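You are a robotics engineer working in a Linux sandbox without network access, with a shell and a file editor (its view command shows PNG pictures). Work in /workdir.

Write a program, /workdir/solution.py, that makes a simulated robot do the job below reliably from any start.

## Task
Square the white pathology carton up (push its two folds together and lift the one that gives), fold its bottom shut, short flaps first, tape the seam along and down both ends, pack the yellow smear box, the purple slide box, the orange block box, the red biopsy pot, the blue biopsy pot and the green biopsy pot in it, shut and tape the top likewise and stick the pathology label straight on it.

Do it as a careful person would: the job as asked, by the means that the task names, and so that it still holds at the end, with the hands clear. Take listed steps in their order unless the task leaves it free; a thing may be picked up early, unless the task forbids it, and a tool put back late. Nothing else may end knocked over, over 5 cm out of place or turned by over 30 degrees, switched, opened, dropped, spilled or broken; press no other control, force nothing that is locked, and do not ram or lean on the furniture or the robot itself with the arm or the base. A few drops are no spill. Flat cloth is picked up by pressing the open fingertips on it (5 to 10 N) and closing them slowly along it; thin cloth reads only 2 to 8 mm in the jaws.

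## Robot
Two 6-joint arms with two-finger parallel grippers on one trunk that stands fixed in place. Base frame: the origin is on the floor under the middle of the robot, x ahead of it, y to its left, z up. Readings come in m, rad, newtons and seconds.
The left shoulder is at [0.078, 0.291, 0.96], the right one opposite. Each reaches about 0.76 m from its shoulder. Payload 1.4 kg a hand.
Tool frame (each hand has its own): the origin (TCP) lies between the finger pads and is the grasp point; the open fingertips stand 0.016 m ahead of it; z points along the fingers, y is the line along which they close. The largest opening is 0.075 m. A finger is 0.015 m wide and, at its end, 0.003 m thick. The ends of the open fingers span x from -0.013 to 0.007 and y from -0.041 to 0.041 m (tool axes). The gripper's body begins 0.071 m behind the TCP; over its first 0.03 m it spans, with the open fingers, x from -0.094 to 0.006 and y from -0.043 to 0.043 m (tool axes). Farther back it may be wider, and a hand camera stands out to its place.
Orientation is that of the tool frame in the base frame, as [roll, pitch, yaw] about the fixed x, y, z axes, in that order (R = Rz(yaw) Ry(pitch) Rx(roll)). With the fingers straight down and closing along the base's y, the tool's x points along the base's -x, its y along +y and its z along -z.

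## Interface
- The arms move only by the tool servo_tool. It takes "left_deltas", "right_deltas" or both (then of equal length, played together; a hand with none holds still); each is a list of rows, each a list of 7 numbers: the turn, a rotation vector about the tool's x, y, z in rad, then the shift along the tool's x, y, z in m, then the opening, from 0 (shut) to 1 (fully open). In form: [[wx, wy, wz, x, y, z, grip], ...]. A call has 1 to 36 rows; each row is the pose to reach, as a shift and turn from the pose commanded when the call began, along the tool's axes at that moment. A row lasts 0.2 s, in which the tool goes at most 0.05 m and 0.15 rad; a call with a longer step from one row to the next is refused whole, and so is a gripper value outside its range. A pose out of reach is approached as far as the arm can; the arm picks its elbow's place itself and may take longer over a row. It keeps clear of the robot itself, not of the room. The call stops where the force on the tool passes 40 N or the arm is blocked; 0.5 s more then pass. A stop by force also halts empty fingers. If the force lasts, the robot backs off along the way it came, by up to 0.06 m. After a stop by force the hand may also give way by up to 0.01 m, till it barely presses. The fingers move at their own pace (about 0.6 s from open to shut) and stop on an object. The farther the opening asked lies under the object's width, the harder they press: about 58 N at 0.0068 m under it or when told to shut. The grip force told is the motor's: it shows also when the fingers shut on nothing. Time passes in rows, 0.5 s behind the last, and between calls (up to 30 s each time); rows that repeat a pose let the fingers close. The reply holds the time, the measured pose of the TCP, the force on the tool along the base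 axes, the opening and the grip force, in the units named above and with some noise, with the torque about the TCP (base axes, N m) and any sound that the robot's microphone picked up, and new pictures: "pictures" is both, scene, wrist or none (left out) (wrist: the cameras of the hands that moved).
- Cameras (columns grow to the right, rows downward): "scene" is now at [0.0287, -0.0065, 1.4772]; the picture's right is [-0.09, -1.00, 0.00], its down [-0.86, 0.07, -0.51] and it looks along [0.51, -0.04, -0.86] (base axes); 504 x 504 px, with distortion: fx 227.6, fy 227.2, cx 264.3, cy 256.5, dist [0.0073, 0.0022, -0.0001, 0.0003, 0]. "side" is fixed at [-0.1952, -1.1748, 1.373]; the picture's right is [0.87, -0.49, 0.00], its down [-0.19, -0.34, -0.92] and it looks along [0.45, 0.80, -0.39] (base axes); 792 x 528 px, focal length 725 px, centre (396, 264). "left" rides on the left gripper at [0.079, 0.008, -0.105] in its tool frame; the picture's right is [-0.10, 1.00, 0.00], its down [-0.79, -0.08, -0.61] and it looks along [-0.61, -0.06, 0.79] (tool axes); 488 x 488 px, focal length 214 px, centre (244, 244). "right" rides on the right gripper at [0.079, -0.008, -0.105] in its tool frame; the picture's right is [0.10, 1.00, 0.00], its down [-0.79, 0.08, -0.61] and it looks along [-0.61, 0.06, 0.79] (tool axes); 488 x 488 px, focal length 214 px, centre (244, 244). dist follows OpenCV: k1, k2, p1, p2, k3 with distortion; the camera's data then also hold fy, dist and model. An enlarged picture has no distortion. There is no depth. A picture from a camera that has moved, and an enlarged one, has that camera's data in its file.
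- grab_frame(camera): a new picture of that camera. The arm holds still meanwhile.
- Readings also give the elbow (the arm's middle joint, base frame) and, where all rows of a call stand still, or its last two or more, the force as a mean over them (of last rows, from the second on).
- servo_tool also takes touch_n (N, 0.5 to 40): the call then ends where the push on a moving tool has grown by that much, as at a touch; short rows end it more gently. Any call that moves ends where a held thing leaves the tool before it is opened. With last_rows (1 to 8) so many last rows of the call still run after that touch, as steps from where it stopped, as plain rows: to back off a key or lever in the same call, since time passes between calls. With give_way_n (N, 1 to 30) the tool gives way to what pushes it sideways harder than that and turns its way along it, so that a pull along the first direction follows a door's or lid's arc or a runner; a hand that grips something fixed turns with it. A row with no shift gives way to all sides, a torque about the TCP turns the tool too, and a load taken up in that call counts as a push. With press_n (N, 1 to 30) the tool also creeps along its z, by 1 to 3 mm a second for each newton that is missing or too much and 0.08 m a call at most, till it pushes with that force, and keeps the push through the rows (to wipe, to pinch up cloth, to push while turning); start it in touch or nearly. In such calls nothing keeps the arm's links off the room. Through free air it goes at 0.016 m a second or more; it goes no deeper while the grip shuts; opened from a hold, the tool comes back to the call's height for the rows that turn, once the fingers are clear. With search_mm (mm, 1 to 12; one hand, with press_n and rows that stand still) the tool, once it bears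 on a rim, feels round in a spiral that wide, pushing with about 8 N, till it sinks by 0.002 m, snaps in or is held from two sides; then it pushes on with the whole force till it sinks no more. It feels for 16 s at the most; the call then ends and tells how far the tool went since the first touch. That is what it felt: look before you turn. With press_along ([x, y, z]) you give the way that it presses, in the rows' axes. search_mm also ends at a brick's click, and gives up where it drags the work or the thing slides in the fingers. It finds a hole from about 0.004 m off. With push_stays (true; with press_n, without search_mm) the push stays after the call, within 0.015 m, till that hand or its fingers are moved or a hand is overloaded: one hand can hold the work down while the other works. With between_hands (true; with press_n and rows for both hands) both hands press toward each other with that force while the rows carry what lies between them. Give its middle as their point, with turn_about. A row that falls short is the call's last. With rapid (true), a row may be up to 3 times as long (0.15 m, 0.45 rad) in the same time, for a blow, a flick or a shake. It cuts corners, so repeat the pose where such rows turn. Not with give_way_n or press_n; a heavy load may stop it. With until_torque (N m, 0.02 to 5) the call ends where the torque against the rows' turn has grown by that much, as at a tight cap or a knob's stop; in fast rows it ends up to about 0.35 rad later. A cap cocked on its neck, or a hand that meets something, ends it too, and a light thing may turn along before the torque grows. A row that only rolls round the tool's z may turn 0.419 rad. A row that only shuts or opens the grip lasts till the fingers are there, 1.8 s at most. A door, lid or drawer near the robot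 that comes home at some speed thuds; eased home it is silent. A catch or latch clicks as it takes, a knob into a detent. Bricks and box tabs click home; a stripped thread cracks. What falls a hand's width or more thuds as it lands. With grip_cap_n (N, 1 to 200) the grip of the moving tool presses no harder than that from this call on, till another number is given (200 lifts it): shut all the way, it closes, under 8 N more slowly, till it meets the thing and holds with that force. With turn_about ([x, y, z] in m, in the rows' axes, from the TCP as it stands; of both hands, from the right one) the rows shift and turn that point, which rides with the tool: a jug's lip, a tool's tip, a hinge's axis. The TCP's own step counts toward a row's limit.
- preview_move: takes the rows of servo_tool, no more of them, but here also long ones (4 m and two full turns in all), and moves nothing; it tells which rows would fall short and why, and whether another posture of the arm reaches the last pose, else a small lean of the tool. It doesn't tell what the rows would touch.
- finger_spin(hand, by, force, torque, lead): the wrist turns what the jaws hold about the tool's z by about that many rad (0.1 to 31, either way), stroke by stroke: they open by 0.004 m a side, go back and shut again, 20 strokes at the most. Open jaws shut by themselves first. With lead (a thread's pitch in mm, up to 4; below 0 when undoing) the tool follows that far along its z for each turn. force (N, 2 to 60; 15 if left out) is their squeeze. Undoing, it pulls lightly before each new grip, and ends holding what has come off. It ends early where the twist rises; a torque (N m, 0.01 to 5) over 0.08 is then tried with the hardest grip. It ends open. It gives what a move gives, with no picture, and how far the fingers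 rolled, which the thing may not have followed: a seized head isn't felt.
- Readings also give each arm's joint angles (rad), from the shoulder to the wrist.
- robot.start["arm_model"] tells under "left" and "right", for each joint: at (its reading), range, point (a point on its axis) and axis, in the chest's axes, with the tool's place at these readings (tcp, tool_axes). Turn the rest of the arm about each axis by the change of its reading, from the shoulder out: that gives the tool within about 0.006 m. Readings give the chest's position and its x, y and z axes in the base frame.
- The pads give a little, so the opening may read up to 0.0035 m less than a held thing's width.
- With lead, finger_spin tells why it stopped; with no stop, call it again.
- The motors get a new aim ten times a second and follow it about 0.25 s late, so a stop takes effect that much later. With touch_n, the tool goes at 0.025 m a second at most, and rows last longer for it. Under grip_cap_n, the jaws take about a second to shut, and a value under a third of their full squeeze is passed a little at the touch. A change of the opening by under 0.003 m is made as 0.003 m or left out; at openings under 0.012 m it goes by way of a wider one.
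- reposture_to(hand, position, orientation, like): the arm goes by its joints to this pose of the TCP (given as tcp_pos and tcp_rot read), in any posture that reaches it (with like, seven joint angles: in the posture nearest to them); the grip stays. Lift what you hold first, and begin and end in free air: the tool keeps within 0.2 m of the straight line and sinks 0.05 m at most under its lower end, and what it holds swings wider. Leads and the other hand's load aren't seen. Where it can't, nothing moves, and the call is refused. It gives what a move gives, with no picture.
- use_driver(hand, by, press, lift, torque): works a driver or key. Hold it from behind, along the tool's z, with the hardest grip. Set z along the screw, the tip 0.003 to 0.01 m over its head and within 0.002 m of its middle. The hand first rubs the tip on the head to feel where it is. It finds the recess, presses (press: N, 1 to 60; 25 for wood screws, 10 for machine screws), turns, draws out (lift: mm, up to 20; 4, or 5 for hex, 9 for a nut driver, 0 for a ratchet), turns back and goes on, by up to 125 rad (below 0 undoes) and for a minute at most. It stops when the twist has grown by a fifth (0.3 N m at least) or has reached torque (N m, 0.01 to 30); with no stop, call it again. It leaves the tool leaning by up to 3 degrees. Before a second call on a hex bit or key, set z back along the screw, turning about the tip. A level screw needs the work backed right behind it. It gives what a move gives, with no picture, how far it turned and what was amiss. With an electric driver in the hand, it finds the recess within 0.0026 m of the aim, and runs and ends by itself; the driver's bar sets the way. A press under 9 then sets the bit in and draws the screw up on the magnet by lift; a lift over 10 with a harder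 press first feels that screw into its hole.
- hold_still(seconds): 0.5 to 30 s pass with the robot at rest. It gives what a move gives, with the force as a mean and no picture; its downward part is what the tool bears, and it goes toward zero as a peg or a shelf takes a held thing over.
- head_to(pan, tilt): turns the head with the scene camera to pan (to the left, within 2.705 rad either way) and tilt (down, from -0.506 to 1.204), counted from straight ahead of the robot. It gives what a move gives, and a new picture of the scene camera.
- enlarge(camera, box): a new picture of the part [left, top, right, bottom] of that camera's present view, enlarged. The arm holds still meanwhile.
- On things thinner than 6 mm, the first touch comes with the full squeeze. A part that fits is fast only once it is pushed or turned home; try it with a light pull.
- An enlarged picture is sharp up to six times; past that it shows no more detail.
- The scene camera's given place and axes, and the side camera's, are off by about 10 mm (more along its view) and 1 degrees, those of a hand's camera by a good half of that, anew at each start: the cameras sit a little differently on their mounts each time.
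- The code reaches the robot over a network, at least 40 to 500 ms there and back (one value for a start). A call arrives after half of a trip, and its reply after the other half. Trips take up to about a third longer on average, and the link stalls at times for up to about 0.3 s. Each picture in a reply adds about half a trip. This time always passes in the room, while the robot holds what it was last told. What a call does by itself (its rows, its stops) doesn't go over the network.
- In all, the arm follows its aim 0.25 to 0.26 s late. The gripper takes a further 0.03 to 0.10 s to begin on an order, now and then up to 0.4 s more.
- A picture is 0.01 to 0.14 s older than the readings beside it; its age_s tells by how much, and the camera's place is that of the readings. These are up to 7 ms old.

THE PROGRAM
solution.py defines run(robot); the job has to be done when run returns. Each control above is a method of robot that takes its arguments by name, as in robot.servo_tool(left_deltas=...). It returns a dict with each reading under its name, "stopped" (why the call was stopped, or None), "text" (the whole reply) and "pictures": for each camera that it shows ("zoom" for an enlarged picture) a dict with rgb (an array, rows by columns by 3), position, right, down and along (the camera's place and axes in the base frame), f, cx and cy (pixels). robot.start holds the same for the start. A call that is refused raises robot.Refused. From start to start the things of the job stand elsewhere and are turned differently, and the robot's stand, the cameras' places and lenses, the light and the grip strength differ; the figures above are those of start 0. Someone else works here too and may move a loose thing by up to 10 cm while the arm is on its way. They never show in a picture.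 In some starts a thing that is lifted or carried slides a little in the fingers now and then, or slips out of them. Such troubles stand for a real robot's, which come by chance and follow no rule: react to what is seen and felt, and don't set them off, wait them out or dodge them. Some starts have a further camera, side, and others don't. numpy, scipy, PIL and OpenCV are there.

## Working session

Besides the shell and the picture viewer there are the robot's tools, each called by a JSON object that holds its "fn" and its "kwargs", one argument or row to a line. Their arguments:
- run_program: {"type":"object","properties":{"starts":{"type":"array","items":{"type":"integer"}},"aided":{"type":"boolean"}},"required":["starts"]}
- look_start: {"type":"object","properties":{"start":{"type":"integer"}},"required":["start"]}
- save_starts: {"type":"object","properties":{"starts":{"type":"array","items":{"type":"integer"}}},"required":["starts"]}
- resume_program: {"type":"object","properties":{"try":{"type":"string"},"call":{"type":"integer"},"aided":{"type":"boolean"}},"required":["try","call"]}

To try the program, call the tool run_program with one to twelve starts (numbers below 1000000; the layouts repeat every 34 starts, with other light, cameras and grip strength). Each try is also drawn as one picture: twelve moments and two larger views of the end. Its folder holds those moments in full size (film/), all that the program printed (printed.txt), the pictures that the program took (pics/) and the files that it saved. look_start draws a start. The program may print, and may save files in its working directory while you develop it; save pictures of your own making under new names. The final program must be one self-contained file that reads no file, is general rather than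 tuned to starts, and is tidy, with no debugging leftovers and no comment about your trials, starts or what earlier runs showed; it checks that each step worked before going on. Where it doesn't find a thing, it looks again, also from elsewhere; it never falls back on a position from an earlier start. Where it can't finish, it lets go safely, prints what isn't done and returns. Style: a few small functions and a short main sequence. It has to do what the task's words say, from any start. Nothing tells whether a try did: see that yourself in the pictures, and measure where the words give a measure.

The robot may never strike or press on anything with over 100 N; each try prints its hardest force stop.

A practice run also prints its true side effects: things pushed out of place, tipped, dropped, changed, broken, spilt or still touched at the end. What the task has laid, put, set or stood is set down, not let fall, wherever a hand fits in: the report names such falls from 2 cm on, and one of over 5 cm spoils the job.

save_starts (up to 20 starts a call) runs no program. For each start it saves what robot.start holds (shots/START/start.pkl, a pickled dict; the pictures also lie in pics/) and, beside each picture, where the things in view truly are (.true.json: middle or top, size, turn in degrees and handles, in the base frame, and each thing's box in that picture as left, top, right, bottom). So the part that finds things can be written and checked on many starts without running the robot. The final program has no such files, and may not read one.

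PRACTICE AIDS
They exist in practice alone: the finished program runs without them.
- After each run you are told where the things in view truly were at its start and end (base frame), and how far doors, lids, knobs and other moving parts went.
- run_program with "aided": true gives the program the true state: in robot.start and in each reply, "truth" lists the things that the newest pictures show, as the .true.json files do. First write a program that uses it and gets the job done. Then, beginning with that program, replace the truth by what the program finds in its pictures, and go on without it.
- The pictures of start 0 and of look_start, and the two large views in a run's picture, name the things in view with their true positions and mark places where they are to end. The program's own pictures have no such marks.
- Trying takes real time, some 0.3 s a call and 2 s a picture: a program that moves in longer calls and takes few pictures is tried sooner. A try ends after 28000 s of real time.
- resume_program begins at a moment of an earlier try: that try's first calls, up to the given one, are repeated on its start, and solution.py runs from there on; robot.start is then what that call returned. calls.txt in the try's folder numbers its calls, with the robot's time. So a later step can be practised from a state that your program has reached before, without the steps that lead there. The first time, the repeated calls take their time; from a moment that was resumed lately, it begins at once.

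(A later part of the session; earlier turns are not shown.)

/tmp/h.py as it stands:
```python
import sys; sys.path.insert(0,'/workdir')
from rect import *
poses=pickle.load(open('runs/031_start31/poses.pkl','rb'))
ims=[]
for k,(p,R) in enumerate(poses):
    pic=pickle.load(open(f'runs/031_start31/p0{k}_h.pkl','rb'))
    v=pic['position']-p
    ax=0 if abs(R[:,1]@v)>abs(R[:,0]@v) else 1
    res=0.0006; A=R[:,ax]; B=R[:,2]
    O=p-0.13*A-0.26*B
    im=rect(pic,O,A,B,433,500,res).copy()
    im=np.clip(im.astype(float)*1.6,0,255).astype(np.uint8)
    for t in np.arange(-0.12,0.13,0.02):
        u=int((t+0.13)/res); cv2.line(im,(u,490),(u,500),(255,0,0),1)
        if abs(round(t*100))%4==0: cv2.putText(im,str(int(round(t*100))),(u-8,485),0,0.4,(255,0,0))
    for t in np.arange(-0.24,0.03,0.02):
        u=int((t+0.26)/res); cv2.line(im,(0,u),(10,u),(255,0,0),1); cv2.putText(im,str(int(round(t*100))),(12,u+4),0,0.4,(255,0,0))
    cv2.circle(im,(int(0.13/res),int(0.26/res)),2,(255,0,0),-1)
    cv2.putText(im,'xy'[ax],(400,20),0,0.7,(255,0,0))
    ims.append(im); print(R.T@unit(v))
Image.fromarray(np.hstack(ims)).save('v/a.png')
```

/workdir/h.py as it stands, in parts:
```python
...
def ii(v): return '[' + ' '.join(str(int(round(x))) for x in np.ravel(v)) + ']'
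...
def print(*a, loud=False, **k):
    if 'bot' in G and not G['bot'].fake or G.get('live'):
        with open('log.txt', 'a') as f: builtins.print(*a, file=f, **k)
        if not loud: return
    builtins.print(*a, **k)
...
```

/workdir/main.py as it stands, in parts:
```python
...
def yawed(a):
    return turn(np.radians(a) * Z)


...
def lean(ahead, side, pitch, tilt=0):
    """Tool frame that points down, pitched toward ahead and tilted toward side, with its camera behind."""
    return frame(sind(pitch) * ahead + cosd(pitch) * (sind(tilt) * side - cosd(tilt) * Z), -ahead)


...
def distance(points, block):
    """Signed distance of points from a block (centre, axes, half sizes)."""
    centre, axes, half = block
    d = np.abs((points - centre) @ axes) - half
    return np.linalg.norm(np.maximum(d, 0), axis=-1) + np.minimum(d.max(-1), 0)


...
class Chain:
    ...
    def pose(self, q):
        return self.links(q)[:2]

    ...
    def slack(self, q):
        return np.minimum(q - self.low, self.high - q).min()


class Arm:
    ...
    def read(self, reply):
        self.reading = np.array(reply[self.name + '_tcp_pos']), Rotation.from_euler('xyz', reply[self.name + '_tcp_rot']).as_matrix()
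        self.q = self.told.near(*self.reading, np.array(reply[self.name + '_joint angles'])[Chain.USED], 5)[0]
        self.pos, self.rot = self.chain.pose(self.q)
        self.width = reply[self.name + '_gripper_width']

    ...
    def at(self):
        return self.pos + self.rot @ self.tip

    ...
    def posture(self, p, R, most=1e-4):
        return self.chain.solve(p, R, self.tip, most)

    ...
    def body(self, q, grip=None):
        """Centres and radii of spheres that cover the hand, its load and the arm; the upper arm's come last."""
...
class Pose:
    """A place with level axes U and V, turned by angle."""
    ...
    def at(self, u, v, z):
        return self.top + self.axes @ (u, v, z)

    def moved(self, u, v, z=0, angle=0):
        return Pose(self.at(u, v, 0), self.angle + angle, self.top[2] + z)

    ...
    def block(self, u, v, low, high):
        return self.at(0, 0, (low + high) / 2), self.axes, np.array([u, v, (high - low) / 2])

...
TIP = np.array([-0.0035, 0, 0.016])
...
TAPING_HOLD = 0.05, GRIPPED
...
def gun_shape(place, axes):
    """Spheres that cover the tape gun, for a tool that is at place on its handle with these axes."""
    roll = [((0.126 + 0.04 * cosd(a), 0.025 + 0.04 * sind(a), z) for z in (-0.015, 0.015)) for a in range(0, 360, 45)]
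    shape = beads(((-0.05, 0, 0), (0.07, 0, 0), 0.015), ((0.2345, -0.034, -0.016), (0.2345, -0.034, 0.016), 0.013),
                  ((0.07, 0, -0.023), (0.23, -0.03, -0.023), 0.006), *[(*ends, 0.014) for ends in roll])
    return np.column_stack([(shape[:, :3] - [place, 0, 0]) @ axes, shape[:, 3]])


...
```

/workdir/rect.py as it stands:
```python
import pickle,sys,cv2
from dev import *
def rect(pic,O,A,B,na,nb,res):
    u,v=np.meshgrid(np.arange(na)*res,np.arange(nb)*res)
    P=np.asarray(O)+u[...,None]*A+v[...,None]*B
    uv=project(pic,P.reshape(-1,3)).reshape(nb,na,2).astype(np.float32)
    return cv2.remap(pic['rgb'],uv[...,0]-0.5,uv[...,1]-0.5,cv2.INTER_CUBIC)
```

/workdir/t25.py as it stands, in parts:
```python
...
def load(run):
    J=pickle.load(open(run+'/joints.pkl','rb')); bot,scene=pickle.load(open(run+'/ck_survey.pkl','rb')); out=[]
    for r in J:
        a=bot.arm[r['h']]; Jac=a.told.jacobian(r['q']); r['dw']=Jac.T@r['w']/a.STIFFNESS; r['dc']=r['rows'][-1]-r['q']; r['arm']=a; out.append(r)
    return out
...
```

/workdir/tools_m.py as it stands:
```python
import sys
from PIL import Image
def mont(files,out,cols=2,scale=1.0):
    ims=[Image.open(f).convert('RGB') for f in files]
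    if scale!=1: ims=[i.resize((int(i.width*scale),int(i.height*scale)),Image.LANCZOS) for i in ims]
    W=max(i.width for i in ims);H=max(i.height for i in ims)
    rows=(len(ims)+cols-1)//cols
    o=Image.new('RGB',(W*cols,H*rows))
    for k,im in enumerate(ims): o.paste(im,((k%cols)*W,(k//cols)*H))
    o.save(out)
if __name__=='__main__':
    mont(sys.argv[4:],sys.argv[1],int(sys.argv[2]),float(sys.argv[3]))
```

View /tmp/m.png

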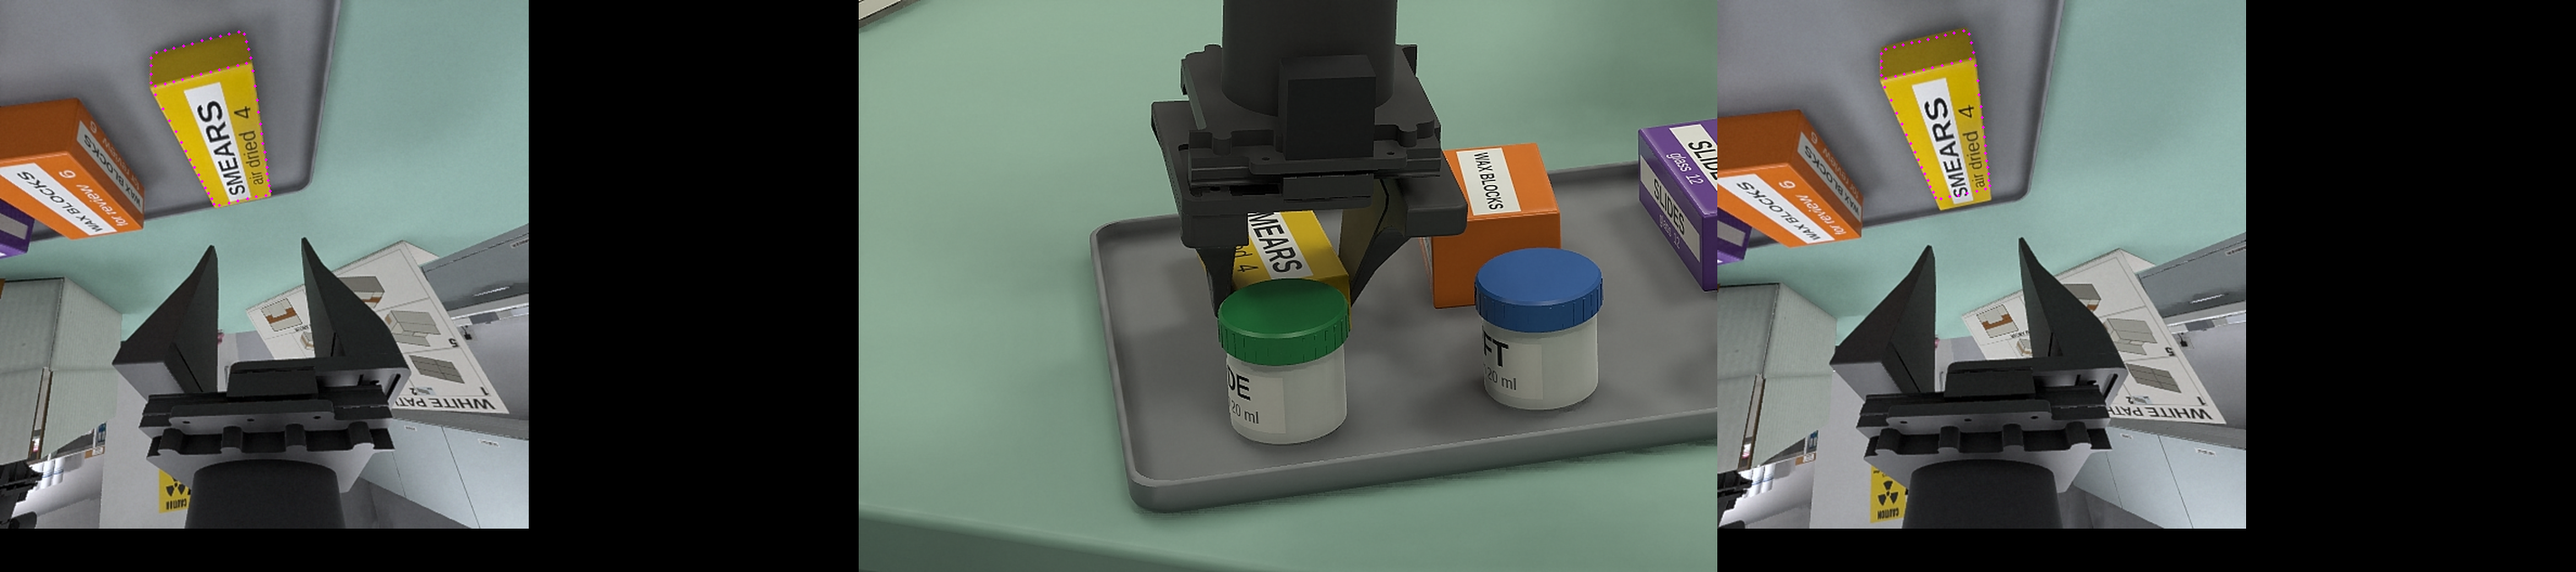

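```bash
cd /workdir && d=runs/111_start101; sed -n '/== longs/,$p' $d/log.txt | head -24 | cut -c1-420; grep " tape " $d/trace.txt | grep -E "tape_dow|hold_dow|roll_alo" | head -48 | tail -24| cut -c1-200
```

```text
== longs 398
   60 held  bbf=90 bw=91 fbf=90 lbf=90 ltf=0 lw=89 rbf=90 [0.453, -0.095, 0.866] -36.0 90 l[-5 4 -9] r[-3 -1 0]
   fit 62 tape gun 0.99/153 [297 -158 -59] 
   fit 63 close 0.95/151 [279 -160 -58 -16] 
   fit 64 close 0.96/151 [279 -161 -58 -13] 
   fit 65 held 0.88/178 [12 -2 5 -3 56 -12] 
   true-model H, C, roller [4 -14 -8] [4 -11 -7] [3 -7 -6]
[-2 9 1][-1 11 -1]rip[-1 12 -9][1 12 6]rip[0 13 2][-1 -1 4]rip[1 -2 3][-2 -5 2]rip[-1 1 1]rip[-1 1 1]rip[0 2 1]rip   67 beside  bbf=90 bw=91 fbf=90 lbf=90 ltf=0 lw=89 [0.453, -0.095, 0.866] -36.0 90 l[0 2 -1] r[-2 2 0]
[-2 3 0]rip[-2 6 1]rip[-1 4 1]rip[-2 7 2]rip[1 -1 3]rip[-2 0 2]rip   68 behind  bbf=90 bw=91 fbf=90 lbf=90 lw=89 rbf=90 [0.453, -0.096, 0.866] -36.0 90 l[-1 1 0] r[-1 -2 0]
   steep 58
   NOTE 473 tape ['right hand out of reach, approached as far as the arm can: row 2 (row 2: the arm would meet the other arm; short by 0.005 m and 0.017 rad)', 'the left forearm leant on something, up to 5 N']
   NOTE 474 tape ['right hand out of reach, approached as far as the arm can: row 1 (row 1: the arm would meet the other arm; short by 0.062 m and 0.175 rad)', 'the left forearm leant on something, up to 5 N']
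   NOTE 475 tape ['the left forearm leant on something, up to 7 N']
   NOTE 476 tape ['right hand out of reach, approached as far as the arm can: row 3 (row 3: the arm would meet the other arm; short by 0.019 m and 0.052 rad)']
[11 17 7][-15 8 -27][-20 -4 -20][-9 -3 -25]rip[-8 -3 -13][-5 -4 -2][2 -4 3][2 -4 4]   69 rolled  bbf=90 bw=91 fbf=90 lbf=90 lw=89 rbf=91 [0.453, -0.096, 0.866] -35.0 90 l[-4 0 -2] r[1 2 4]
   70 cut 48  bbf=90 bw=91 fbf=90 lbf=90 lw=89 rbf=91 [0.453, -0.096, 0.866] -35.0 90 l[-4 0 -2] r[7 11 10]
   71 cut 40 snap bbf=90 bw=91 fbf=90 lbf=90 lw=89 rbf=91 [0.453, -0.096, 0.866] -35.0 90 l[-4 0 -2] r[8 14 10]
   NOTE 490 tape ['right hand out of reach, approached as far as the arm can: row 6 (row 6: the arm would meet the other arm; short by 0.026 m and 0.052 rad)']
   72 taped  bbf=90 bw=91 fbf=90 lbf=90 lw=89 rbf=91 [0.453, -0.096, 0.866] -35.0 90 l[-3 0 -1] r[11 15 -76]
   RETRY 494 tape tape:1860 lay_gun:1711 put_down:1207 settle:389 a hand is held up
   76 held  bbf=90 bw=91 fbf=90 lbf=90 ltf=0 lw=89 rbf=90 [0.456, -0.092, 0.866] -36.0 90 l[-17 11 -9] r[-9 -10 17]
   fit 78 tape gun 0.99/152 [302 -166 -62] 
   fit 79 close 0.97/156 [286 -169 -61 -15] 
   fit 80 held 0.88/180 [9 -2 6 -15 8 -5] 
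472 tape tape_dow:1816 r[405 36 941]e[4 1 8]F[0 0 0]w22 q[107 -2 212 -52 171 -70][0 -1 1 -2 0 -1] 
473 tape tape_dow:1818 r[407 34 946]e[17 -10 19]F[0 0 0]w22 q[112 0 214 -61 184 -74][-8 -5 -3 2 -1 8] 
474 tape tape_dow:1819 r[408 32 948]e[19 -12 45]F[0 0 0]w22 q[112 0 215 -62 185 -75][-19 -22 -12 29 -11 28] 
475 tape tape_dow:1819 r[347 56 836]e[-42 12 -67]F[-1 1 -3]w22 q[136 27 232 -83 185 -96][5 5 5 8 -11 8] snap
476 tape tape_dow:1819 r[382 63 910]e[-7 19 7]F[2 0 2]w22 q[133 21 228 -93 191 -106][2 -1 1 -2 -6 -3] 
477 tape tape_dow:1824 l[484 2 918]e[-4 1 -2]F[-3 2 -18]w0 q[30 73 139 43 49 -14][0 0 0 3 1 1] 
478 tape roll_alo:1769 r[380 32 876]e[-9 -12 -27]F[2 -1 0]w22 q[132 25 229 -88 198 -101][1 3 2 3 1 2] 
479 tape roll_alo:1769 r[387 21 883]e[-2 -23 -20]F[5 -3 0]w22 q[130 23 229 -86 199 -103][-1 1 2 5 2 1] 
480 tape roll_alo:1769 r[393 30 873]e[-5 -7 -25]F[5 -3 -2]w22 q[126 23 231 -91 191 -99][-1 1 2 3 -2 4] rip
481 tape roll_alo:1769 r[394 31 878]e[-4 -6 -13]F[5 -3 -2]w22 q[127 23 233 -95 192 -100][-1 -1 2 1 -1 4] 
482 tape roll_alo:1769 r[396 33 881]e[-3 -4 -2]F[5 -3 -2]w22 q[128 26 232 -100 194 -103][0 -1 1 0 1 1] 
483 tape roll_alo:1769 r[400 38 877]e[1 1 3]F[5 -3 -2]w22 q[128 30 234 -107 192 -105][0 0 1 -2 -1 -2] 
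484 tape roll_alo:1769 r[400 39 867]e[2 2 4]F[5 -3 -2]w22 q[128 33 234 -111 193 -105][0 0 0 -2 0 -1] 
486 tape tape_dow:1830 r[406 48 873]e[7 11 10]F[3 -2 0]w22 q[118 21 233 -99 181 -88][-1 1 0 -5 -3 -2] 
488 tape tape_dow:1830 r[407 50 873]e[8 14 10]F[3 -2 0]w22 q[110 15 230 -89 172 -75][0 2 -1 -6 -3 -3] snap
490 tape tape_dow:1834 r[394 63 887]e[11 15 -76]F[0 0 0]w22 q[114 12 225 -83 176 -72][23 19 32 -57 21 -35] 
556 tape roll_alo:1769 r[595 -98 871]e[-10 7 4]F[-6 4 0]w22 q[0 103 89 -33 61 42][1 0 -1 2 -2 2] 
557 tape roll_alo:1769 r[596 -97 884]e[1 1 7]F[-6 4 0]w22 q[1 96 98 -33 66 40][0 -1 -1 3 1 -1] rip
558 tape roll_alo:1769 r[595 -97 886]e[0 1 -1]F[-6 4 0]w22 q[1 95 98 -33 65 40][0 -1 2 0 1 -1] 
559 tape roll_alo:1769 r[594 -97 893]e[0 0 -4]F[-6 4 0]w22 q[1 94 97 -31 65 40][0 -1 4 -2 1 -1] rip
560 tape roll_alo:1769 r[595 -97 917]e[0 0 10]F[-6 4 0]w22 q[1 94 88 -25 63 40][0 -1 -3 1 -1 0] rip
564 tape roll_alo:1769 r[582 -89 935]e[1 -2 -6]F[0 0 -3]w22 q[3 87 92 -19 66 38][0 0 1 0 0 -2] rip
565 tape roll_alo:1769 r[583 -87 934]e[4 0 -1]F[0 0 -8]w22 q[3 85 97 -24 67 40][0 -1 2 -2 0 -1] 
566 tape roll_alo:1769 r[576 -83 934]e[9 -6 0]F[0 0 -8]w22 q[3 80 107 -29 70 41][-1 0 0 -2 2 0] 
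```

```bash
cd /workdir && for x in "91 452 466" "93 453 467" "71 412 424"; do set -- $x; awk -v a=$2 -v b=$3 '$1>=a && $1<=b' runs/111_start$1/trace.txt | cut -c1-140; grep -E "behind|steep" runs/111_start$1/log.txt | head -2 | sed -E 's/.*(behind|steep)/\1/' | cut -c1-150; done; python tools_m.py /tmp/m.png 4 0.9 $(for s in 91 93 71 101; do ls runs/111_start$s/*behind.png | head -1; done; for s in 91 93 71 101; do ls runs/111_start$s/*rolled.png | head -1; done)
```

```text
452 tape roll_alo:1769 r[471 -2 932]e[-4 0 -1]F[0 0 -8]w22 q[40 20 185 -44 105 8][0 0 0 1 0 1] rip
453 tape roll_alo:1769 r[453 12 931]e[-7 3 -1]F[0 0 -8]w22 q[59 7 201 -46 123 -18][1 -1 1 0 -1 1] rip
454 tape roll_alo:1769 r[442 20 931]e[-1 0 0]F[0 0 -8]w22 q[79 1 212 -51 144 -43][0 0 1 -1 0 -1] rip
455 tape roll_alo:1769 r[427 28 930]e[-1 -3 -1]F[0 0 -8]w22 q[95 1 217 -56 160 -59][0 0 0 1 1 0] rip
456 tape hold_dow:1793 l[499 10 931]e[0 1 -1]F[0 0 0]w0 q[28 70 140 36 49 -18][0 -1 1 -2 0 0] 
457 tape hold_dow:1796 l[498 11 918]e[0 2 -2]F[0 0 -18]w0 q[28 72 141 35 50 -19][0 0 0 1 1 -1] 
459 tape tape_dow:1816 r[416 38 936]e[4 -5 6]F[0 0 0]w22 q[100 1 218 -57 167 -60][0 -1 0 0 2 -1] 
460 tape tape_dow:1818 r[421 30 944]e[21 -22 20]F[0 0 0]w22 q[109 6 223 -77 190 -70][-4 -2 0 -8 12 4] 
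461 tape tape_dow:1819 r[400 48 898]e[0 -3 -2]F[0 0 0]w22 q[124 24 232 -96 190 -95][0 0 1 -1 1 0] 
462 tape tape_dow:1819 r[401 57 904]e[1 5 4]F[0 1 0]w22 q[124 24 232 -99 187 -96][0 0 1 -3 -1 -1] 
463 tape tape_dow:1819 r[400 49 899]e[0 -3 -1]F[0 0 0]w22 q[124 24 232 -96 189 -96][0 0 1 0 0 -1] 
464 tape tape_dow:1824 l[497 11 917]e[-2 2 -3]F[-3 2 -18]w0 q[28 72 142 36 50 -19][0 0 1 1 1 -1] 
465 tape roll_alo:1769 r[404 39 899]e[4 -13 -1]F[2 -1 0]w22 q[123 25 232 -95 192 -98][0 1 1 0 3 -3] rip
466 tape roll_alo:1769 r[410 41 899]e[1 -5 0]F[5 -3 0]w22 q[120 23 233 -95 186 -95][-1 0 0 1 1 0] 
behind  bbf=90 bw=91 fbf=90 lbf=90 lw=89 rbf=90 [0.463, -0.089, 0.866] -36.0 90 l[0 2 -2] r[-1 -3 0]
steep 58
453 tape roll_alo:1769 r[438 9 927]e[-3 -1 -2]F[0 0 -8]w22 q[81 -5 218 -54 151 -40][0 -1 1 1 0 0] rip
454 tape roll_alo:1769 r[427 17 924]e[0 -5 -2]F[0 0 -8]w22 q[97 -3 223 -63 168 -58][0 0 1 0 1 -1] 
455 tape hold_dow:1793 l[497 -4 928]e[2 1 -4]F[0 0 0]w0 q[32 70 138 38 46 -30][0 1 0 0 0 0] 
456 tape hold_dow:1795 l[495 -3 929]e[0 2 -3]F[0 0 0]w0 q[32 70 138 40 46 -31][0 1 0 1 0 -1] 
457 tape hold_dow:1795 l[495 -3 929]e[-1 1 -3]F[0 0 0]w0 q[32 69 139 39 46 -30][0 0 0 0 0 0] 
458 tape hold_dow:1796 l[494 -4 918]e[-2 1 -2]F[0 0 -18]w0 q[32 71 140 37 46 -30][0 0 0 2 0 0] 
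460 tape tape_dow:1816 r[421 24 928]e[10 -11 4]F[0 0 0]w22 q[103 -1 223 -67 178 -59][-1 0 1 -3 4 -2] 
461 tape tape_dow:1818 r[420 16 932]e[20 -28 13]F[0 0 0]w22 q[111 5 226 -84 200 -68][-5 -1 1 -9 14 4] 
462 tape tape_dow:1819 r[396 37 889]e[-4 -6 -5]F[0 0 0]w22 q[127 25 233 -102 199 -92][1 0 1 -1 3 1] rip
463 tape tape_dow:1819 r[399 52 902]e[0 8 7]F[1 1 1]w22 q[127 25 233 -107 195 -95][1 0 1 -6 -1 -2] 
464 tape tape_dow:1819 r[400 41 897]e[1 -2 3]F[1 0 0]w22 q[127 25 233 -103 197 -95][1 0 1 -2 1 -2] 
465 tape tape_dow:1824 l[492 -3 917]e[-4 2 -3]F[-3 3 -18]w0 q[32 71 141 37 46 -30][0 0 0 2 0 0] 
466 tape roll_alo:1769 r[401 34 895]e[1 -10 0]F[2 -1 0]w22 q[126 25 233 -103 199 -95][0 0 1 -2 3 -2] 
467 tape roll_alo:1769 r[408 35 896]e[3 -4 1]F[5 -4 0]w22 q[124 24 234 -102 195 -94][-1 0 1 -1 0 -1] rip
behind  bbf=90 bw=90 fbf=90 lbf=90 lw=89 rbf=90 [0.455, -0.1, 0.866] -39.0 90 l[-2 1 -2] r[0 -5 0]
steep 58
412 tape roll_alo:1769 r[446 10 930]e[1 -1 -1]F[0 0 -8]w22 q[80 -6 216 -51 146 -50][0 0 1 -1 -1 -1] rip
413 tape roll_alo:1769 r[432 18 928]e[2 -3 -2]F[0 0 -8]w22 q[97 -4 222 -58 165 -67][0 0 0 0 1 -1] 
414 tape hold_dow:1793 l[499 -2 931]e[-1 1 -1]F[0 0 0]w0 q[31 75 131 45 50 -17][0 0 0 0 -1 -1] 
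415 tape hold_dow:1795 l[502 -2 932]e[1 1 0]F[0 0 0]w0 q[31 75 130 45 51 -16][0 0 0 0 0 0] 
416 tape hold_dow:1796 l[502 -1 919]e[1 2 -1]F[0 0 -18]w0 q[31 76 132 43 53 -15][0 0 -1 2 2 0] 
418 tape tape_dow:1816 r[419 32 936]e[4 -1 8]F[0 0 0]w22 q[104 -5 222 -60 172 -68][0 -1 0 -2 2 -1] rip
419 tape tape_dow:1818 r[420 27 943]e[17 -16 21]F[0 0 0]w22 q[114 1 227 -83 196 -77][-3 -2 2 -12 12 3] 
420 tape tape_dow:1819 r[402 35 900]e[-1 -7 2]F[0 0 0]w22 q[127 19 235 -99 198 -101][0 -1 1 -1 3 1] 
421 tape tape_dow:1819 r[400 52 905]e[-3 9 7]F[0 1 0]w22 q[128 20 235 -103 194 -102][1 0 1 -5 -1 0] 
422 tape tape_dow:1819 r[398 36 890]e[-5 -7 -8]F[1 0 -2]w22 q[128 21 236 -98 197 -101][1 0 2 0 2 1] 
423 tape tape_dow:1824 l[500 0 918]e[-1 3 -2]F[-3 2 -18]w0 q[31 76 132 44 52 -16][0 0 -1 3 1 -1] 
424 tape roll_alo:1769 r[407 29 899]e[3 -13 1]F[2 -1 0]w22 q[127 21 236 -101 198 -104][0 0 2 -2 3 -2] rip
behind  bbf=90 bw=91 fbf=90 lbf=90 lw=89 rbf=90 [0.462, -0.098, 0.866] -37.0 90 l[1 2 -1] r[1 -3 0]
steep 58
```

View /tmp/m.png

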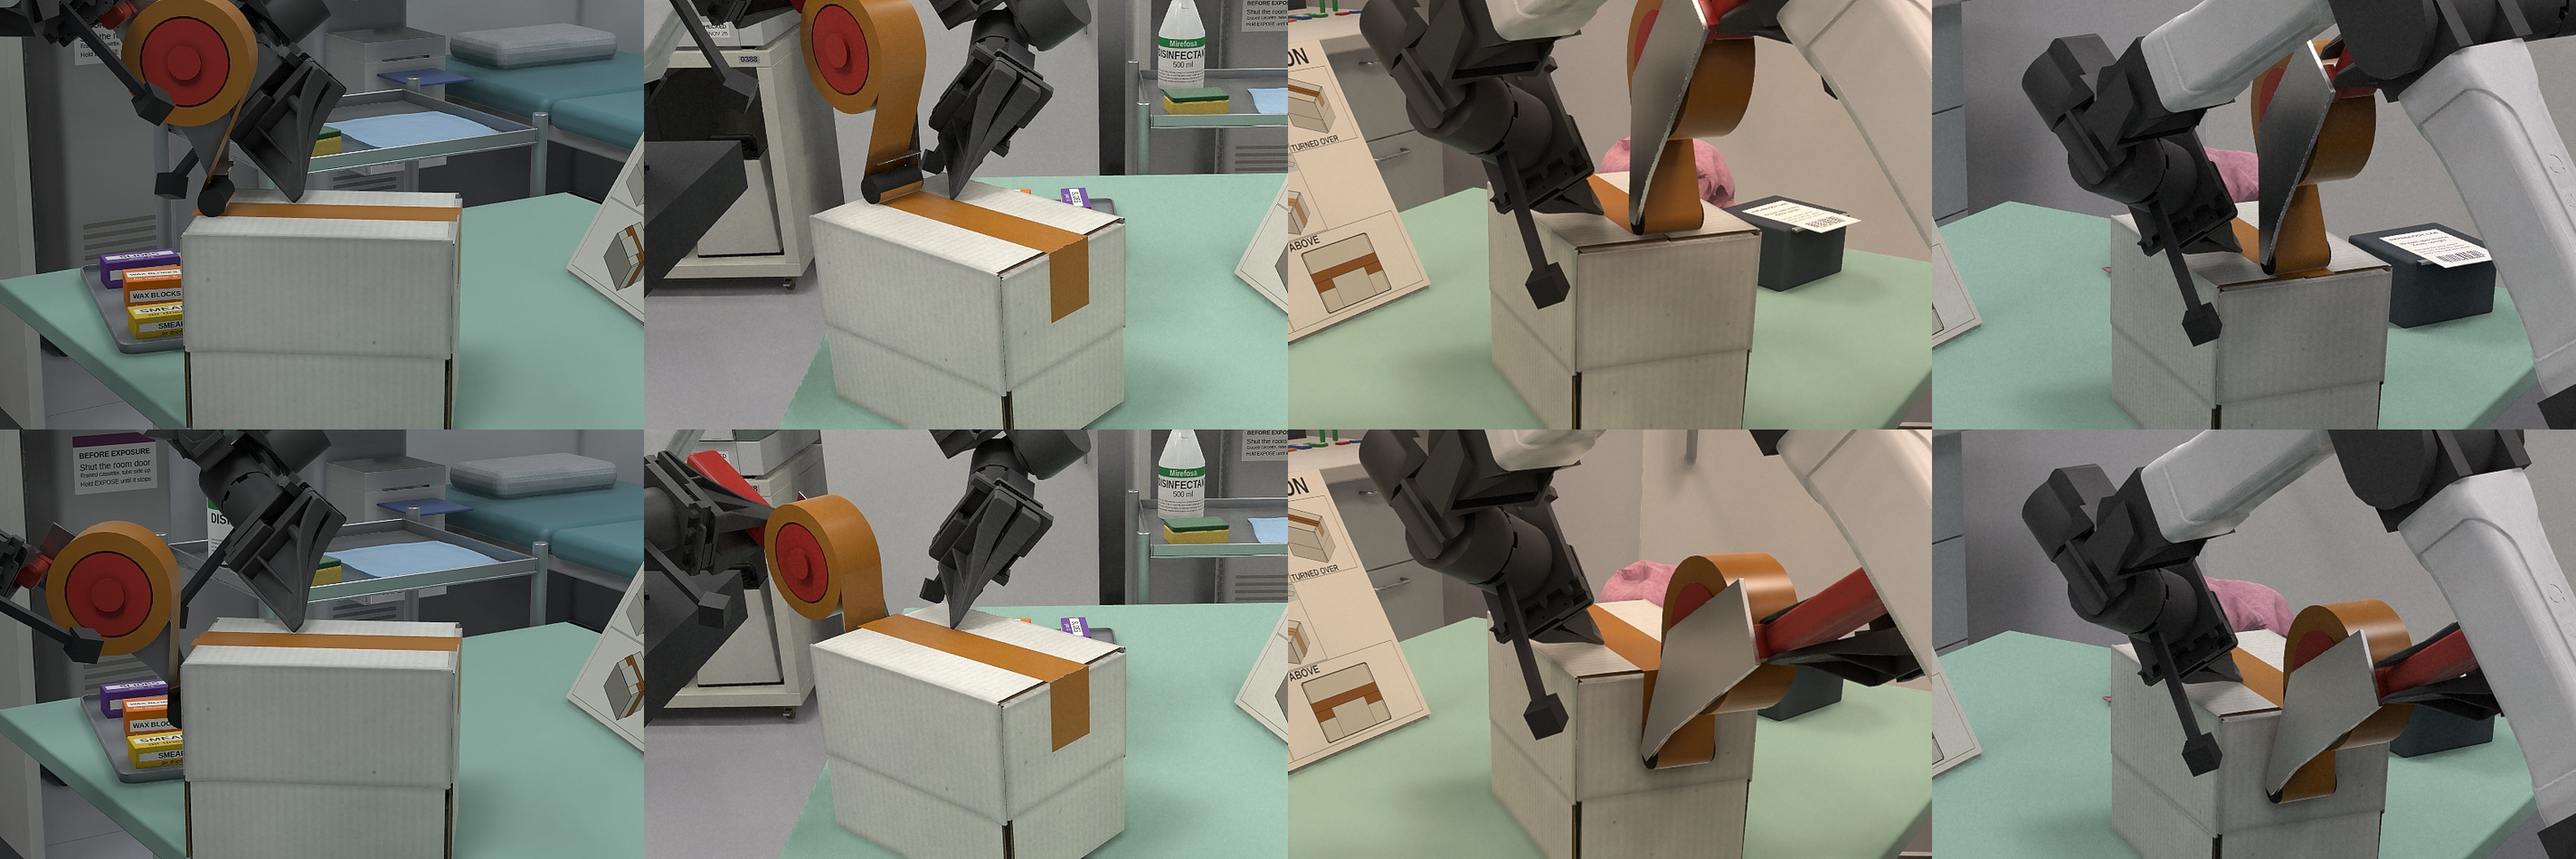

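```bash
cd /workdir && sed -n 150,260p h.py; ls *.py | head -80; ls runs/111_start91 | grep -v "^p[0-9]"
```

```text
    def calibrate_hand(self, h):
        for p, R in self.lookouts(h, self.box): self.bot.travel(h, p, R, 1)
        self.bot.park()
    def survey(self):
        D = pickle.load(open(f'/workdir/fake/{self.layout}.pkl', 'rb')); self.free, self.inside = D['free'], D['inside'] - float(os.environ.get('EDGE', 0))
        self.expect_box(D['box']); self.home = self.expect_gun(D['gun']); self.expect_label(D['label'])
        for k, p in D['items'].items(): self.expect_item(k, p)
    def find_flat(self): return self.box
    def find_box(self, *a, **k): return self.box
    def close_up(self, view, wire, pose): return pose
    def find_gun(self, hand=None): return self.gun
    def sight_gun(self, place, axes): lie = axes.T @ turn([0, 0.06, 0]); return -place * lie[:, 0], lie
    def find_label(self): return self.label
    def sight_label(self, *a): return np.zeros(3), np.zeros(3)
    def find_stuck_label(self): return self.box.moved(-0.034, 0, 0.0025, 90)
    def find_item(self, name, hand=None): return self.items[name]
    def shows_tape(self): return True
    def hand_view(self, h):
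        class V:
            rgb = None
            def shows(s, p): return np.ones(len(p), bool)
            def project(s, p): return p
            def sample(s, *a): return cv2.cvtColor(np.float32([[[c[0], 1, 1] for c in ITEMS.values()] * 9]), cv2.COLOR_HSV2RGB)[0] * 255
        return V()
class Fake:
    class Refused(Exception): pass
    def __init__(self, start): self.start = start; self.bot = None
    def __getattr__(self, name):
        def f(**kw):
            r = dict(self.bot.last, stopped=None, truth=None, text='', pictures={})
            if name == 'servo_tool':
                for h in HANDS:
                    st = np.diff(np.vstack([np.zeros(7), kw.get(h + '_deltas', [[0] * 7])]), axis=0)
                    if np.linalg.norm(st[:, 3:6], axis=1).max() > 0.15 or np.linalg.norm(st[:, :3], axis=1).max() > 0.45: print('STEP too long', h, self.bot.stage)
            for h, a in self.bot.arm.items():
                p, R = a.told.pose(a.wanted); r[h + '_tcp_pos'] = p; r[h + '_tcp_rot'] = Rotation.from_matrix(R).as_euler('xyz'); r[h + '_joint angles'] = np.insert(a.wanted, 2, 0); r[h + '_gripper_width'] = 0.075 * a.grip
            return r
        return f
def staged(robot, layout=None, quiet=False):
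    C = conf(); steps = list(m.STEPS); names = [n for n, f in steps]; fake = isinstance(robot, Fake); log = []
    if C.get('only'): steps = [(n, getattr(m, n, None) or dict(steps)[n]) for n in C['only']]
    if C['from'] and not quiet:
        run, stage = C['from'].split(); bot, scene = pickle.load(open(f'/workdir/{run}/ck_{stage}.pkl', 'rb')); bot.robot = robot; bot.pn = 0
        if not C.get('only'): steps = steps[names.index(stage) + 1:]
        if fake: scene.__class__ = FakeScene
    else:
        bot = DevBot(robot); scene = (FakeScene if fake else DevScene)(bot); scene.layout = layout
    if fake: robot.bot = bot
    else: G['live'] = True
    G.update(bot=bot, scene=scene)
    if fake: m.Arm.holds = lambda *a: True; bot.dry = True
    for name, f in steps:
        bot.stage = name; bot.worst = {}; t = time.time()
        try: f(bot, scene)
        except MISHAPS as e:
            tb = [x for x in traceback.extract_tb(e.__traceback__) if x.name not in ('staged', '<lambda>', 'go', 'both', 'move', 'travel', 'reach', 'route', '<listcomp>')]
            msg = f"FAIL {name} {' '.join(f'{x.name[:8]}:{x.lineno}' for x in tb)} {e}"
            if quiet: return log + [msg]
            print(msg, 'call', bot.n, loud=True)
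            if not fake: pickle.dump(bot.J, open('joints.pkl', 'wb'))
            break
        if not fake: pickle.dump(bot.J, open('joints.pkl', 'wb')); bot.robot = None; pickle.dump((bot, scene), open(f'ck_{name}.pkl', 'wb')); bot.robot = robot
        if quiet: log += [f'{name} {k}={v[0]}@{v[1]}' for k, v in bot.worst.items() if k in ('bend', 'dev') or k.startswith('more') or k == 'detour' and v[0] > 2.5 or k == 'rest' and v[1] < 0.015 or k[1:] == 'gap' and v[0] < float(os.environ.get('G', -0.003)) or k[1:] == 'slack' and v[0] < float(os.environ.get('S', 0.01))]
        elif fake: print('==', name, *[f'{k}={v[0]}@{v[1]}' for k, v in bot.worst.items()], f'{time.time() - t:.1f}s')
        else: print(f'\n== {name} {bot.n}')
        if name == C['until']: break
    return log
def dry(n, quiet=True):
    import h
    return h.staged(h.Fake(pickle.load(open(f'/workdir/shots/{n}/start.pkl', 'rb'))), n, quiet)
if __name__ == '__main__':
    if sys.argv[1:] == ['all']:
        with multiprocessing.Pool(os.cpu_count()) as pool:
            for n, log in enumerate(pool.map(dry, range(34))):
                if log: print(n, *[l.replace("'", '') for l in log], sep=' | ')
    else: dry(int(sys.argv[1]) if len(sys.argv) > 1 else 31, False)
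body.py
collect.py
dev.py
e1.py
e2.py
e3.py
e4.py
e5.py
e6.py
ed.py
h.py
kin.py
lay.py
main.py
mkfake.py
mot.py
off.py
rect.py
s1.py
s10.py
s11.py
s12.py
s13.py
s14.py
s15.py
s16.py
s17.py
s18.py
s19.py
s2.py
s20.py
s3.py
s4.py
s5.py
s6.py
s7.py
s8.py
s9.py
safe_104.py
solution.py
t1.py
t10.py
t11.py
t12.py
t13.py
t14.py
t15.py
t16.py
t17.py
t18.py
t19.py
t2.py
t20.py
t21.py
t22.py
t23.py
t24.py
t25.py
t26.py
t27.py
t28.py
t29.py
t3.py
t30.py
t31.py
t32.py
t33.py
t4.py
t5.py
t6.py
t7.py
t8.py
t9.py
tools_m.py
vt.py
calls.txt
ck_blue.pkl
ck_calL.pkl
ck_calR.pkl
ck_green.pkl
ck_gunback.pkl
ck_gunturn.pkl
ck_longs.pkl
ck_longs2.pkl
ck_orange.pkl
ck_purple.pkl
ck_red.pkl
ck_rub.pkl
ck_shift.pkl
ck_shorts.pkl
ck_shorts2.pkl
ck_square.pkl
ck_stand.pkl
ck_stand2.pkl
ck_stick.pkl
ck_survey.pkl
ck_swap.pkl
ck_tape.pkl
ck_tape2.pkl
ck_tipover.pkl
ck_turn.pkl
ck_yellow.pkl
film
film.png
joints.pkl
log.txt
pics
printed.txt
solution.py
trace.txt
```

```bash
cd /workdir && cat > t34.py <<'E'
import sys,glob,pickle,re
from h import *
import h
for d in sorted(glob.glob('runs/111_start*'))+sorted(glob.glob('runs/110_start*'))[:5]:
    try: bot,scene=pickle.load(open(d+'/ck_longs.pkl','rb')); J=pickle.load(open(d+'/joints.pkl','rb'))
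    except Exception as e: continue
    notes={int(m.group(1)):m.group(2) for m in re.finditer(r'NOTE (\d+) tape2? \[(.*)',open(d+'/log.txt').read())}
    L,R=bot.arm['left'],bot.arm['right']; R.cargo=gun_shape(*TAPING_HOLD); R.grip=0.3; L.grip=0
    for st in ('tape','tape2'):
        ql=None; out=[]; seen=False
        for j in J:
            if j['stage']!=st: continue
            if j['h']=='left': ql=j['q']
            elif ql is not None and j['line'].startswith(('tape_dow','roll_alo')):
                a,ra=R.body(j['wanted']); b,rb=L.body(ql)
                g=np.linalg.norm(a[:,None]-b,axis=2)-ra[:,None]-rb; i,k=np.unravel_index(g.argmin(),g.shape)
                if g.min()<0.02 or j['n'] in notes: out.append(f"{j['n']}{j['line'][:6]} {g.min()*1000:.0f}({i-len(a)},{k-len(b)})"+('L' if 'leant' in notes.get(j['n'],'') else '')+('M' if 'other arm' in notes.get(j['n'],'') else ''))
        print(d[5:],st,*out[:9])
print(len(R.cargo), len(R.FINGER), len(R.PALM))
E
python t34.py
```

```text
111_start101 tape 473tape_d 23(-77,-8)LM 474tape_d 19(-77,-5)LM 475tape_d 19(-77,-5)L 476tape_d 19(-77,-5)M 478roll_a 19(-77,-5) 479roll_a 19(-77,-5) 490tape_d 49(-49,-36)M 583tape_d 19(-77,-8)LM 584tape_d 15(-77,-5)LM
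111_start101 tape2
111_start69 tape
111_start69 tape2
111_start71 tape 419tape_d 25(-77,-8)L 420tape_d 28(-77,-5)L
111_start71 tape2
111_start74 tape 498tape_d 15(-77,-8)L 499tape_d 23(-77,-5)L
111_start74 tape2
111_start77 tape
111_start77 tape2
111_start87 tape 575tape_d 21(-77,-8)L 576tape_d 28(-77,-5)L
111_start87 tape2
111_start88 tape 674tape_d 29(-77,-8)L 675tape_d 36(-77,-5)L
111_start88 tape2
111_start89 tape 432tape_d 17(-77,-8)L 433tape_d 24(-77,-5)L
111_start89 tape2
111_start91 tape 459tape_d 37(-67,-66)L 460tape_d 24(-77,-8)L 461tape_d 29(-77,-5)L
111_start91 tape2
111_start93 tape 460tape_d 36(-67,-67)L 461tape_d 17(-77,-8)L 462tape_d 24(-77,-5)L
111_start93 tape2
111_start96 tape 785tape_d 17(-77,-8)L 786tape_d 26(-77,-5)L
111_start96 tape2
111_start99 tape
111_start99 tape2
110_start39 tape
110_start39 tape2
110_start40 tape
110_start40 tape2
110_start43 tape
110_start43 tape2
110_start49 tape
110_start49 tape2
110_start54 tape
110_start54 tape2
61 26 30
```

```bash
cd /workdir && cat > t35.py <<'E'
import sys,glob,pickle,re
from h import *
import h
D=[]
for d in sorted(glob.glob('runs/111_start*')):
    J=pickle.load(open(d+'/joints.pkl','rb'))
    notes={int(m.group(1)):m.group(2) for m in re.finditer(r'NOTE (\d+) tape2? \[(.*)',open(d+'/log.txt').read())}
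    for st,ck in (('tape','longs'),('tape2','longs2')):
        try: bot,scene=pickle.load(open(d+f'/ck_{ck}.pkl','rb'))
        except Exception: continue
        js=[j for j in J if j['stage']==st]
        ks=[k for k,j in enumerate(js) if j['line'].startswith('tape_dow') and j['h']=='right']
        if not ks: continue
        k0=ks[0]; end=next(k for k in ks if js[k]['line'].endswith('1834'))
        ql=[j for j in js[:k0] if j['h']=='left'][-1]['wanted']
        qs=np.array([js[k0-1]['wanted'] if 0 else [j for j in js[:k0] if j['h']=='right'][-1]['wanted']]+[j['wanted'] for j in js[k0:end+1] if j['h']=='right'])
        L,R=bot.arm['left'],bot.arm['right']; R.cargo=gun_shape(*TAPING_HOLD); R.grip=0.3; L.grip=0; L.tip=TIP
        p,Rl=L.chain.pose(ql); tip=p+Rl@TIP
        # box from the left pose
        ang=scene.box.angle; 
        best=min(np.arange(30,80,0.5),key=lambda a:np.abs(lean(-yawed(a-35)[:,1],yawed(a-35)[:,0],62,-35)-Rl).sum())
        box=Pose(tip-yawed(best)@[0.023,0.028,0.003],best,scene.box.top[2])
        a,ra=R.body(qs)
        D.append((d[9:],st,L,box,a.reshape(-1,3),np.tile(ra,len(qs)),np.tile(np.arange(len(ra)),len(qs)),any(js[k0]['n']<=n<=js[end]['n'] and 'leant' in t for n,t in notes.items())))
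pickle.dump(D,open('/tmp/D.pkl','wb'))
def gaps(e,u,v,skew,pitch,tilt):
    _,st,L,box,a,ra,idx,_=e; k=box.moved(0,0,0,skew); q=L.posture(box.at(u,v,0.003),lean(-k.V,k.U,pitch,tilt))
    if q is None: return None
    b,rb=L.body(q); g=np.linalg.norm(a[:,None]-b,axis=2)-ra[:,None]-rb
    gun=(idx>=82)&(idx<143)
    own=(distance(b,box.block(0.078,0.113,-0.18,0))-rb)[52:].min()
    return np.array([g[gun][:,-13:].min(),g[~gun][:,-13:].min(),g[:,:-13].min(),own,L.chain.slack(q)/10])
if __name__=='__main__':
    for e in D: print(e[0],e[1],e[7],ii(e[3].values*[1000,1000,1]),ii(gaps(e,0.023,0.028,-35,62,-35)*1000),ii(gaps(e,0.063,0.065,-18,56,-45)*1000))
E
python t35.py
```

```text
start101 tape True [497 -34 54] [19 50 34 28 45] [45 78 44 54 49]
start69 tape False [496 -40 59] [62 75 29 28 61] [82 102 35 54 65]
start69 tape2 False [501 -46 60] [66 76 28 28 62] [83 99 36 54 67]
start71 tape True [509 -38 52] [24 54 28 28 47] [51 86 40 54 51]
start71 tape2 False [502 -35 53] [23 52 21 28 48] [46 77 30 54 51]
start74 tape True [504 -34 54] [16 43 17 28 45] [42 75 26 54 48]
start74 tape2 False [502 -40 52] [24 51 17 28 45] [45 75 26 54 48]
start77 tape False [506 -44 60] [73 82 30 28 64] [93 109 37 54 69]
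start77 tape2 False [502 -43 57] [53 69 21 28 59] [73 95 32 54 63]
start87 tape True [490 -35 54] [21 48 21 28 43] [48 80 30 54 47]
start88 tape True [500 -45 52] [29 56 22 28 47] [56 88 32 54 50]
start88 tape2 False [496 -44 54] [47 68 23 28 50] [66 91 33 54 54]
start89 tape True [511 -42 52] [17 43 21 28 47] [44 77 28 54 50]
start91 tape True [508 -26 54] [24 50 22 28 46] [51 82 32 54 49]
start91 tape2 False [511 -34 54] [29 55 21 28 47] [52 81 32 54 50]
start93 tape True [503 -40 51] [16 48 21 28 42] [44 80 29 54 45]
start93 tape2 False [504 -35 52] [30 58 22 28 43] [50 80 30 54 46]
start96 tape True [507 -39 54] [18 47 23 28 45] [45 79 30 54 49]
start96 tape2 False [506 -38 54] [29 56 23 28 47] [50 80 31 54 50]
start99 tape False [504 -42 58] [56 76 29 28 52] [77 104 36 54 56]
start99 tape2 False [501 -46 58] [59 76 24 28 53] [79 100 33 54 56]
```

```bash
cd /workdir && cat > t36.py <<'E'
from t35 import *
S=[e for e in D if (e[0],e[1]) in (('start74','tape'),('start93','tape'),('start77','tape'),('start74','tape2'),('start101','tape'))]
res=[]
for u,v in ((0.023,0.028),(0.023,0.05),(0.03,0.04),(0.023,0),(0.03,0.06)):
  for skew in (-60,-45,-30,-15,0):
    for pitch in (35,45,55,65):
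      for tilt in (-55,-45,-35,-20):
        g=[gaps(e,u,v,skew,pitch,tilt) for e in S]
        if any(x is None for x in g): continue
        g=np.min(g,0); res.append((min(g[0]-0.03,g[1]-0.05,g[2]-0.005,g[3],g[4]),u,v,skew,pitch,tilt,ii(g*1000)))
res.sort(reverse=True)
for r in res[:25]: print(*r[1:],round(r[0],3))
E
python t36.py | tail -25
```

```text
0.03 0.04 -30 65 -55 [27 54 12 26 28] -0.003
0.03 0.04 -15 55 -55 [25 51 2 24 43] -0.005
0.03 0.06 -15 45 -55 [26 58 0 34 40] -0.005
0.03 0.06 -30 65 -55 [32 58 0 26 27] -0.005
0.03 0.04 -30 65 -45 [25 51 10 27 37] -0.005
0.023 0.05 -30 65 -55 [27 52 0 20 29] -0.005
0.03 0.06 -45 65 -20 [25 54 2 38 40] -0.005
0.03 0.06 -30 55 -45 [24 57 1 37 39] -0.006
0.03 0.06 -30 65 -45 [31 55 -2 27 35] -0.007
0.023 0.05 -30 65 -45 [25 48 -2 22 37] -0.007
0.03 0.06 0 35 -55 [25 56 -2 32 50] -0.007
0.03 0.06 -45 65 -35 [23 59 4 38 31] -0.007
0.03 0.04 -30 65 -35 [22 46 8 29 46] -0.008
0.03 0.06 -15 45 -45 [22 53 -3 38 53] -0.008
0.03 0.06 -30 55 -35 [22 53 -2 40 49] -0.008
0.023 0.05 -15 55 -55 [25 47 -3 18 43] -0.008
0.03 0.06 -30 65 -35 [24 49 -3 30 44] -0.008
0.023 0.05 -15 45 -55 [22 52 2 28 41] -0.008
0.023 0.028 -30 65 -55 [21 48 13 20 30] -0.009
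0.03 0.04 0 35 -55 [21 51 4 32 51] -0.009
0.03 0.06 -15 55 -55 [29 54 -4 25 42] -0.009
0.03 0.06 -30 55 -55 [21 60 4 35 28] -0.009
0.023 0.05 0 35 -55 [20 49 -3 27 51] -0.01
0.03 0.04 -15 55 -45 [20 45 2 28 55] -0.01
0.023 0.05 -30 55 -45 [20 51 2 32 39] -0.01
```

```bash
cd /workdir && cat > t37.py <<'E'
import sys,glob,pickle,re
from h import *
for d in sorted(glob.glob('runs/111_start*')):
    out=[];last=None
    for f in sorted(glob.glob(d+'/p*_fit_carton2.pkl')):
        x=pickle.load(open(f,'rb'))
        if x['stage'] in ('longs','longs2','swap','shift','tape','tape2'):
            v=x['values'][:3]*[1000,1000,1]
            if last is None or x['stage']!=last[0]: out.append('|'+x['stage'])
            if last is None or x['stage']!=last[0] or np.abs((v-last[1])*[1,1,3]).max()>5: out.append(ii(v))
            last=x['stage'],v
    print(d[14:],*out)
E
python t37.py
```

```text
101 |longs [415 21 21] [500 -26 57] |tape [499 -32 54]
69 |longs [425 9 23] [498 -29 58] [497 -36 59] |tape [498 -39 59] |swap [424 -9 21] [446 4 105] |shift [446 4 -75] [433 5 11] |longs2 [432 13 10] [500 -33 57] [500 -43 58] |tape2 [502 -46 59]
71 |longs [427 8 23] [504 -26 57] [505 -30 54] [509 -36 53] |tape [509 -36 53] |swap [426 2 24] [439 2 103] |shift [439 2 -77] [430 5 11] |longs2 [431 5 8] [501 -30 54] |tape2 [503 -36 53]
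74 |longs [432 10 20] [502 -28 56] |tape [504 -32 53] |swap [415 -6 16] [444 -2 102] |shift [444 -2 -78] [435 -3 9] |longs2 [436 5 8] [498 -32 54] [499 -40 53] |tape2 [502 -41 53]
77 |longs [419 -23 29] [513 -20 58] [529 -6 69] [533 -11 68] [509 -24 58] [506 -51 61] |tape [506 -51 61] |swap [431 -32 20] [432 -14 102] |shift [432 -12 -77] [431 5 11] |longs2 [438 1 10] [496 -38 56] [487 -53 65] [492 -48 62] [505 -41 56] |tape2 [503 -43 57]
87 |longs [407 8 20] [488 -10 56] [487 -21 55] [490 -34 53] |tape [490 -34 53] |swap [427 -12 23] [432 -5 102] |shift [432 -5 -78] [417 16 11]
88 |longs [422 36 21] [492 -32 55] [496 -38 52] |tape [501 -41 52] |swap [431 -9 19] [443 -1 103] |shift [443 -1 -77] [430 7 11] |longs2 [431 13 10] [496 -33 54] [488 -55 55] [494 -54 54] [501 -41 56] |tape2 [498 -44 54]
89 |longs [460 -3 22] [506 -28 56] [504 -34 53] [511 -40 52] |tape [511 -40 52]
91 |longs [460 -38 25] [505 -27 56] |tape [507 -27 55] |swap [440 -42 28] [484 -22 102] |shift [484 -22 -78] [472 -55 11] |longs2 [474 -51 11] [505 -28 55] [506 -34 55] |tape2 [511 -34 55]
93 |longs [458 30 15] [499 -27 56] [499 -35 53] [504 -39 51] |tape [504 -39 51] |swap [447 12 8] [480 0 102] |shift [480 0 -78] [463 4 11] |longs2 [470 12 10] [500 -30 55] [496 -36 54] [504 -36 52] |tape2 [504 -36 52]
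96 |longs [424 12 20] [504 -26 57] [505 -32 54] [507 -39 53] |tape [507 -39 53] |swap [417 -2 25] [443 -1 103] |shift [443 -1 -77] [434 6 11] |longs2 [433 9 10] [504 -30 55] |tape2 [507 -39 55]
99 |longs [435 3 27] [498 -28 58] [464 -55 67] [507 -76 66] [520 -86 61] [504 -35 58] |tape [503 -39 57] |swap [419 2 30] [440 5 102] |shift [440 5 -78] [430 8 11] |longs2 [433 13 13] [497 -28 56] [501 -40 59] |tape2 [502 -46 57]
```

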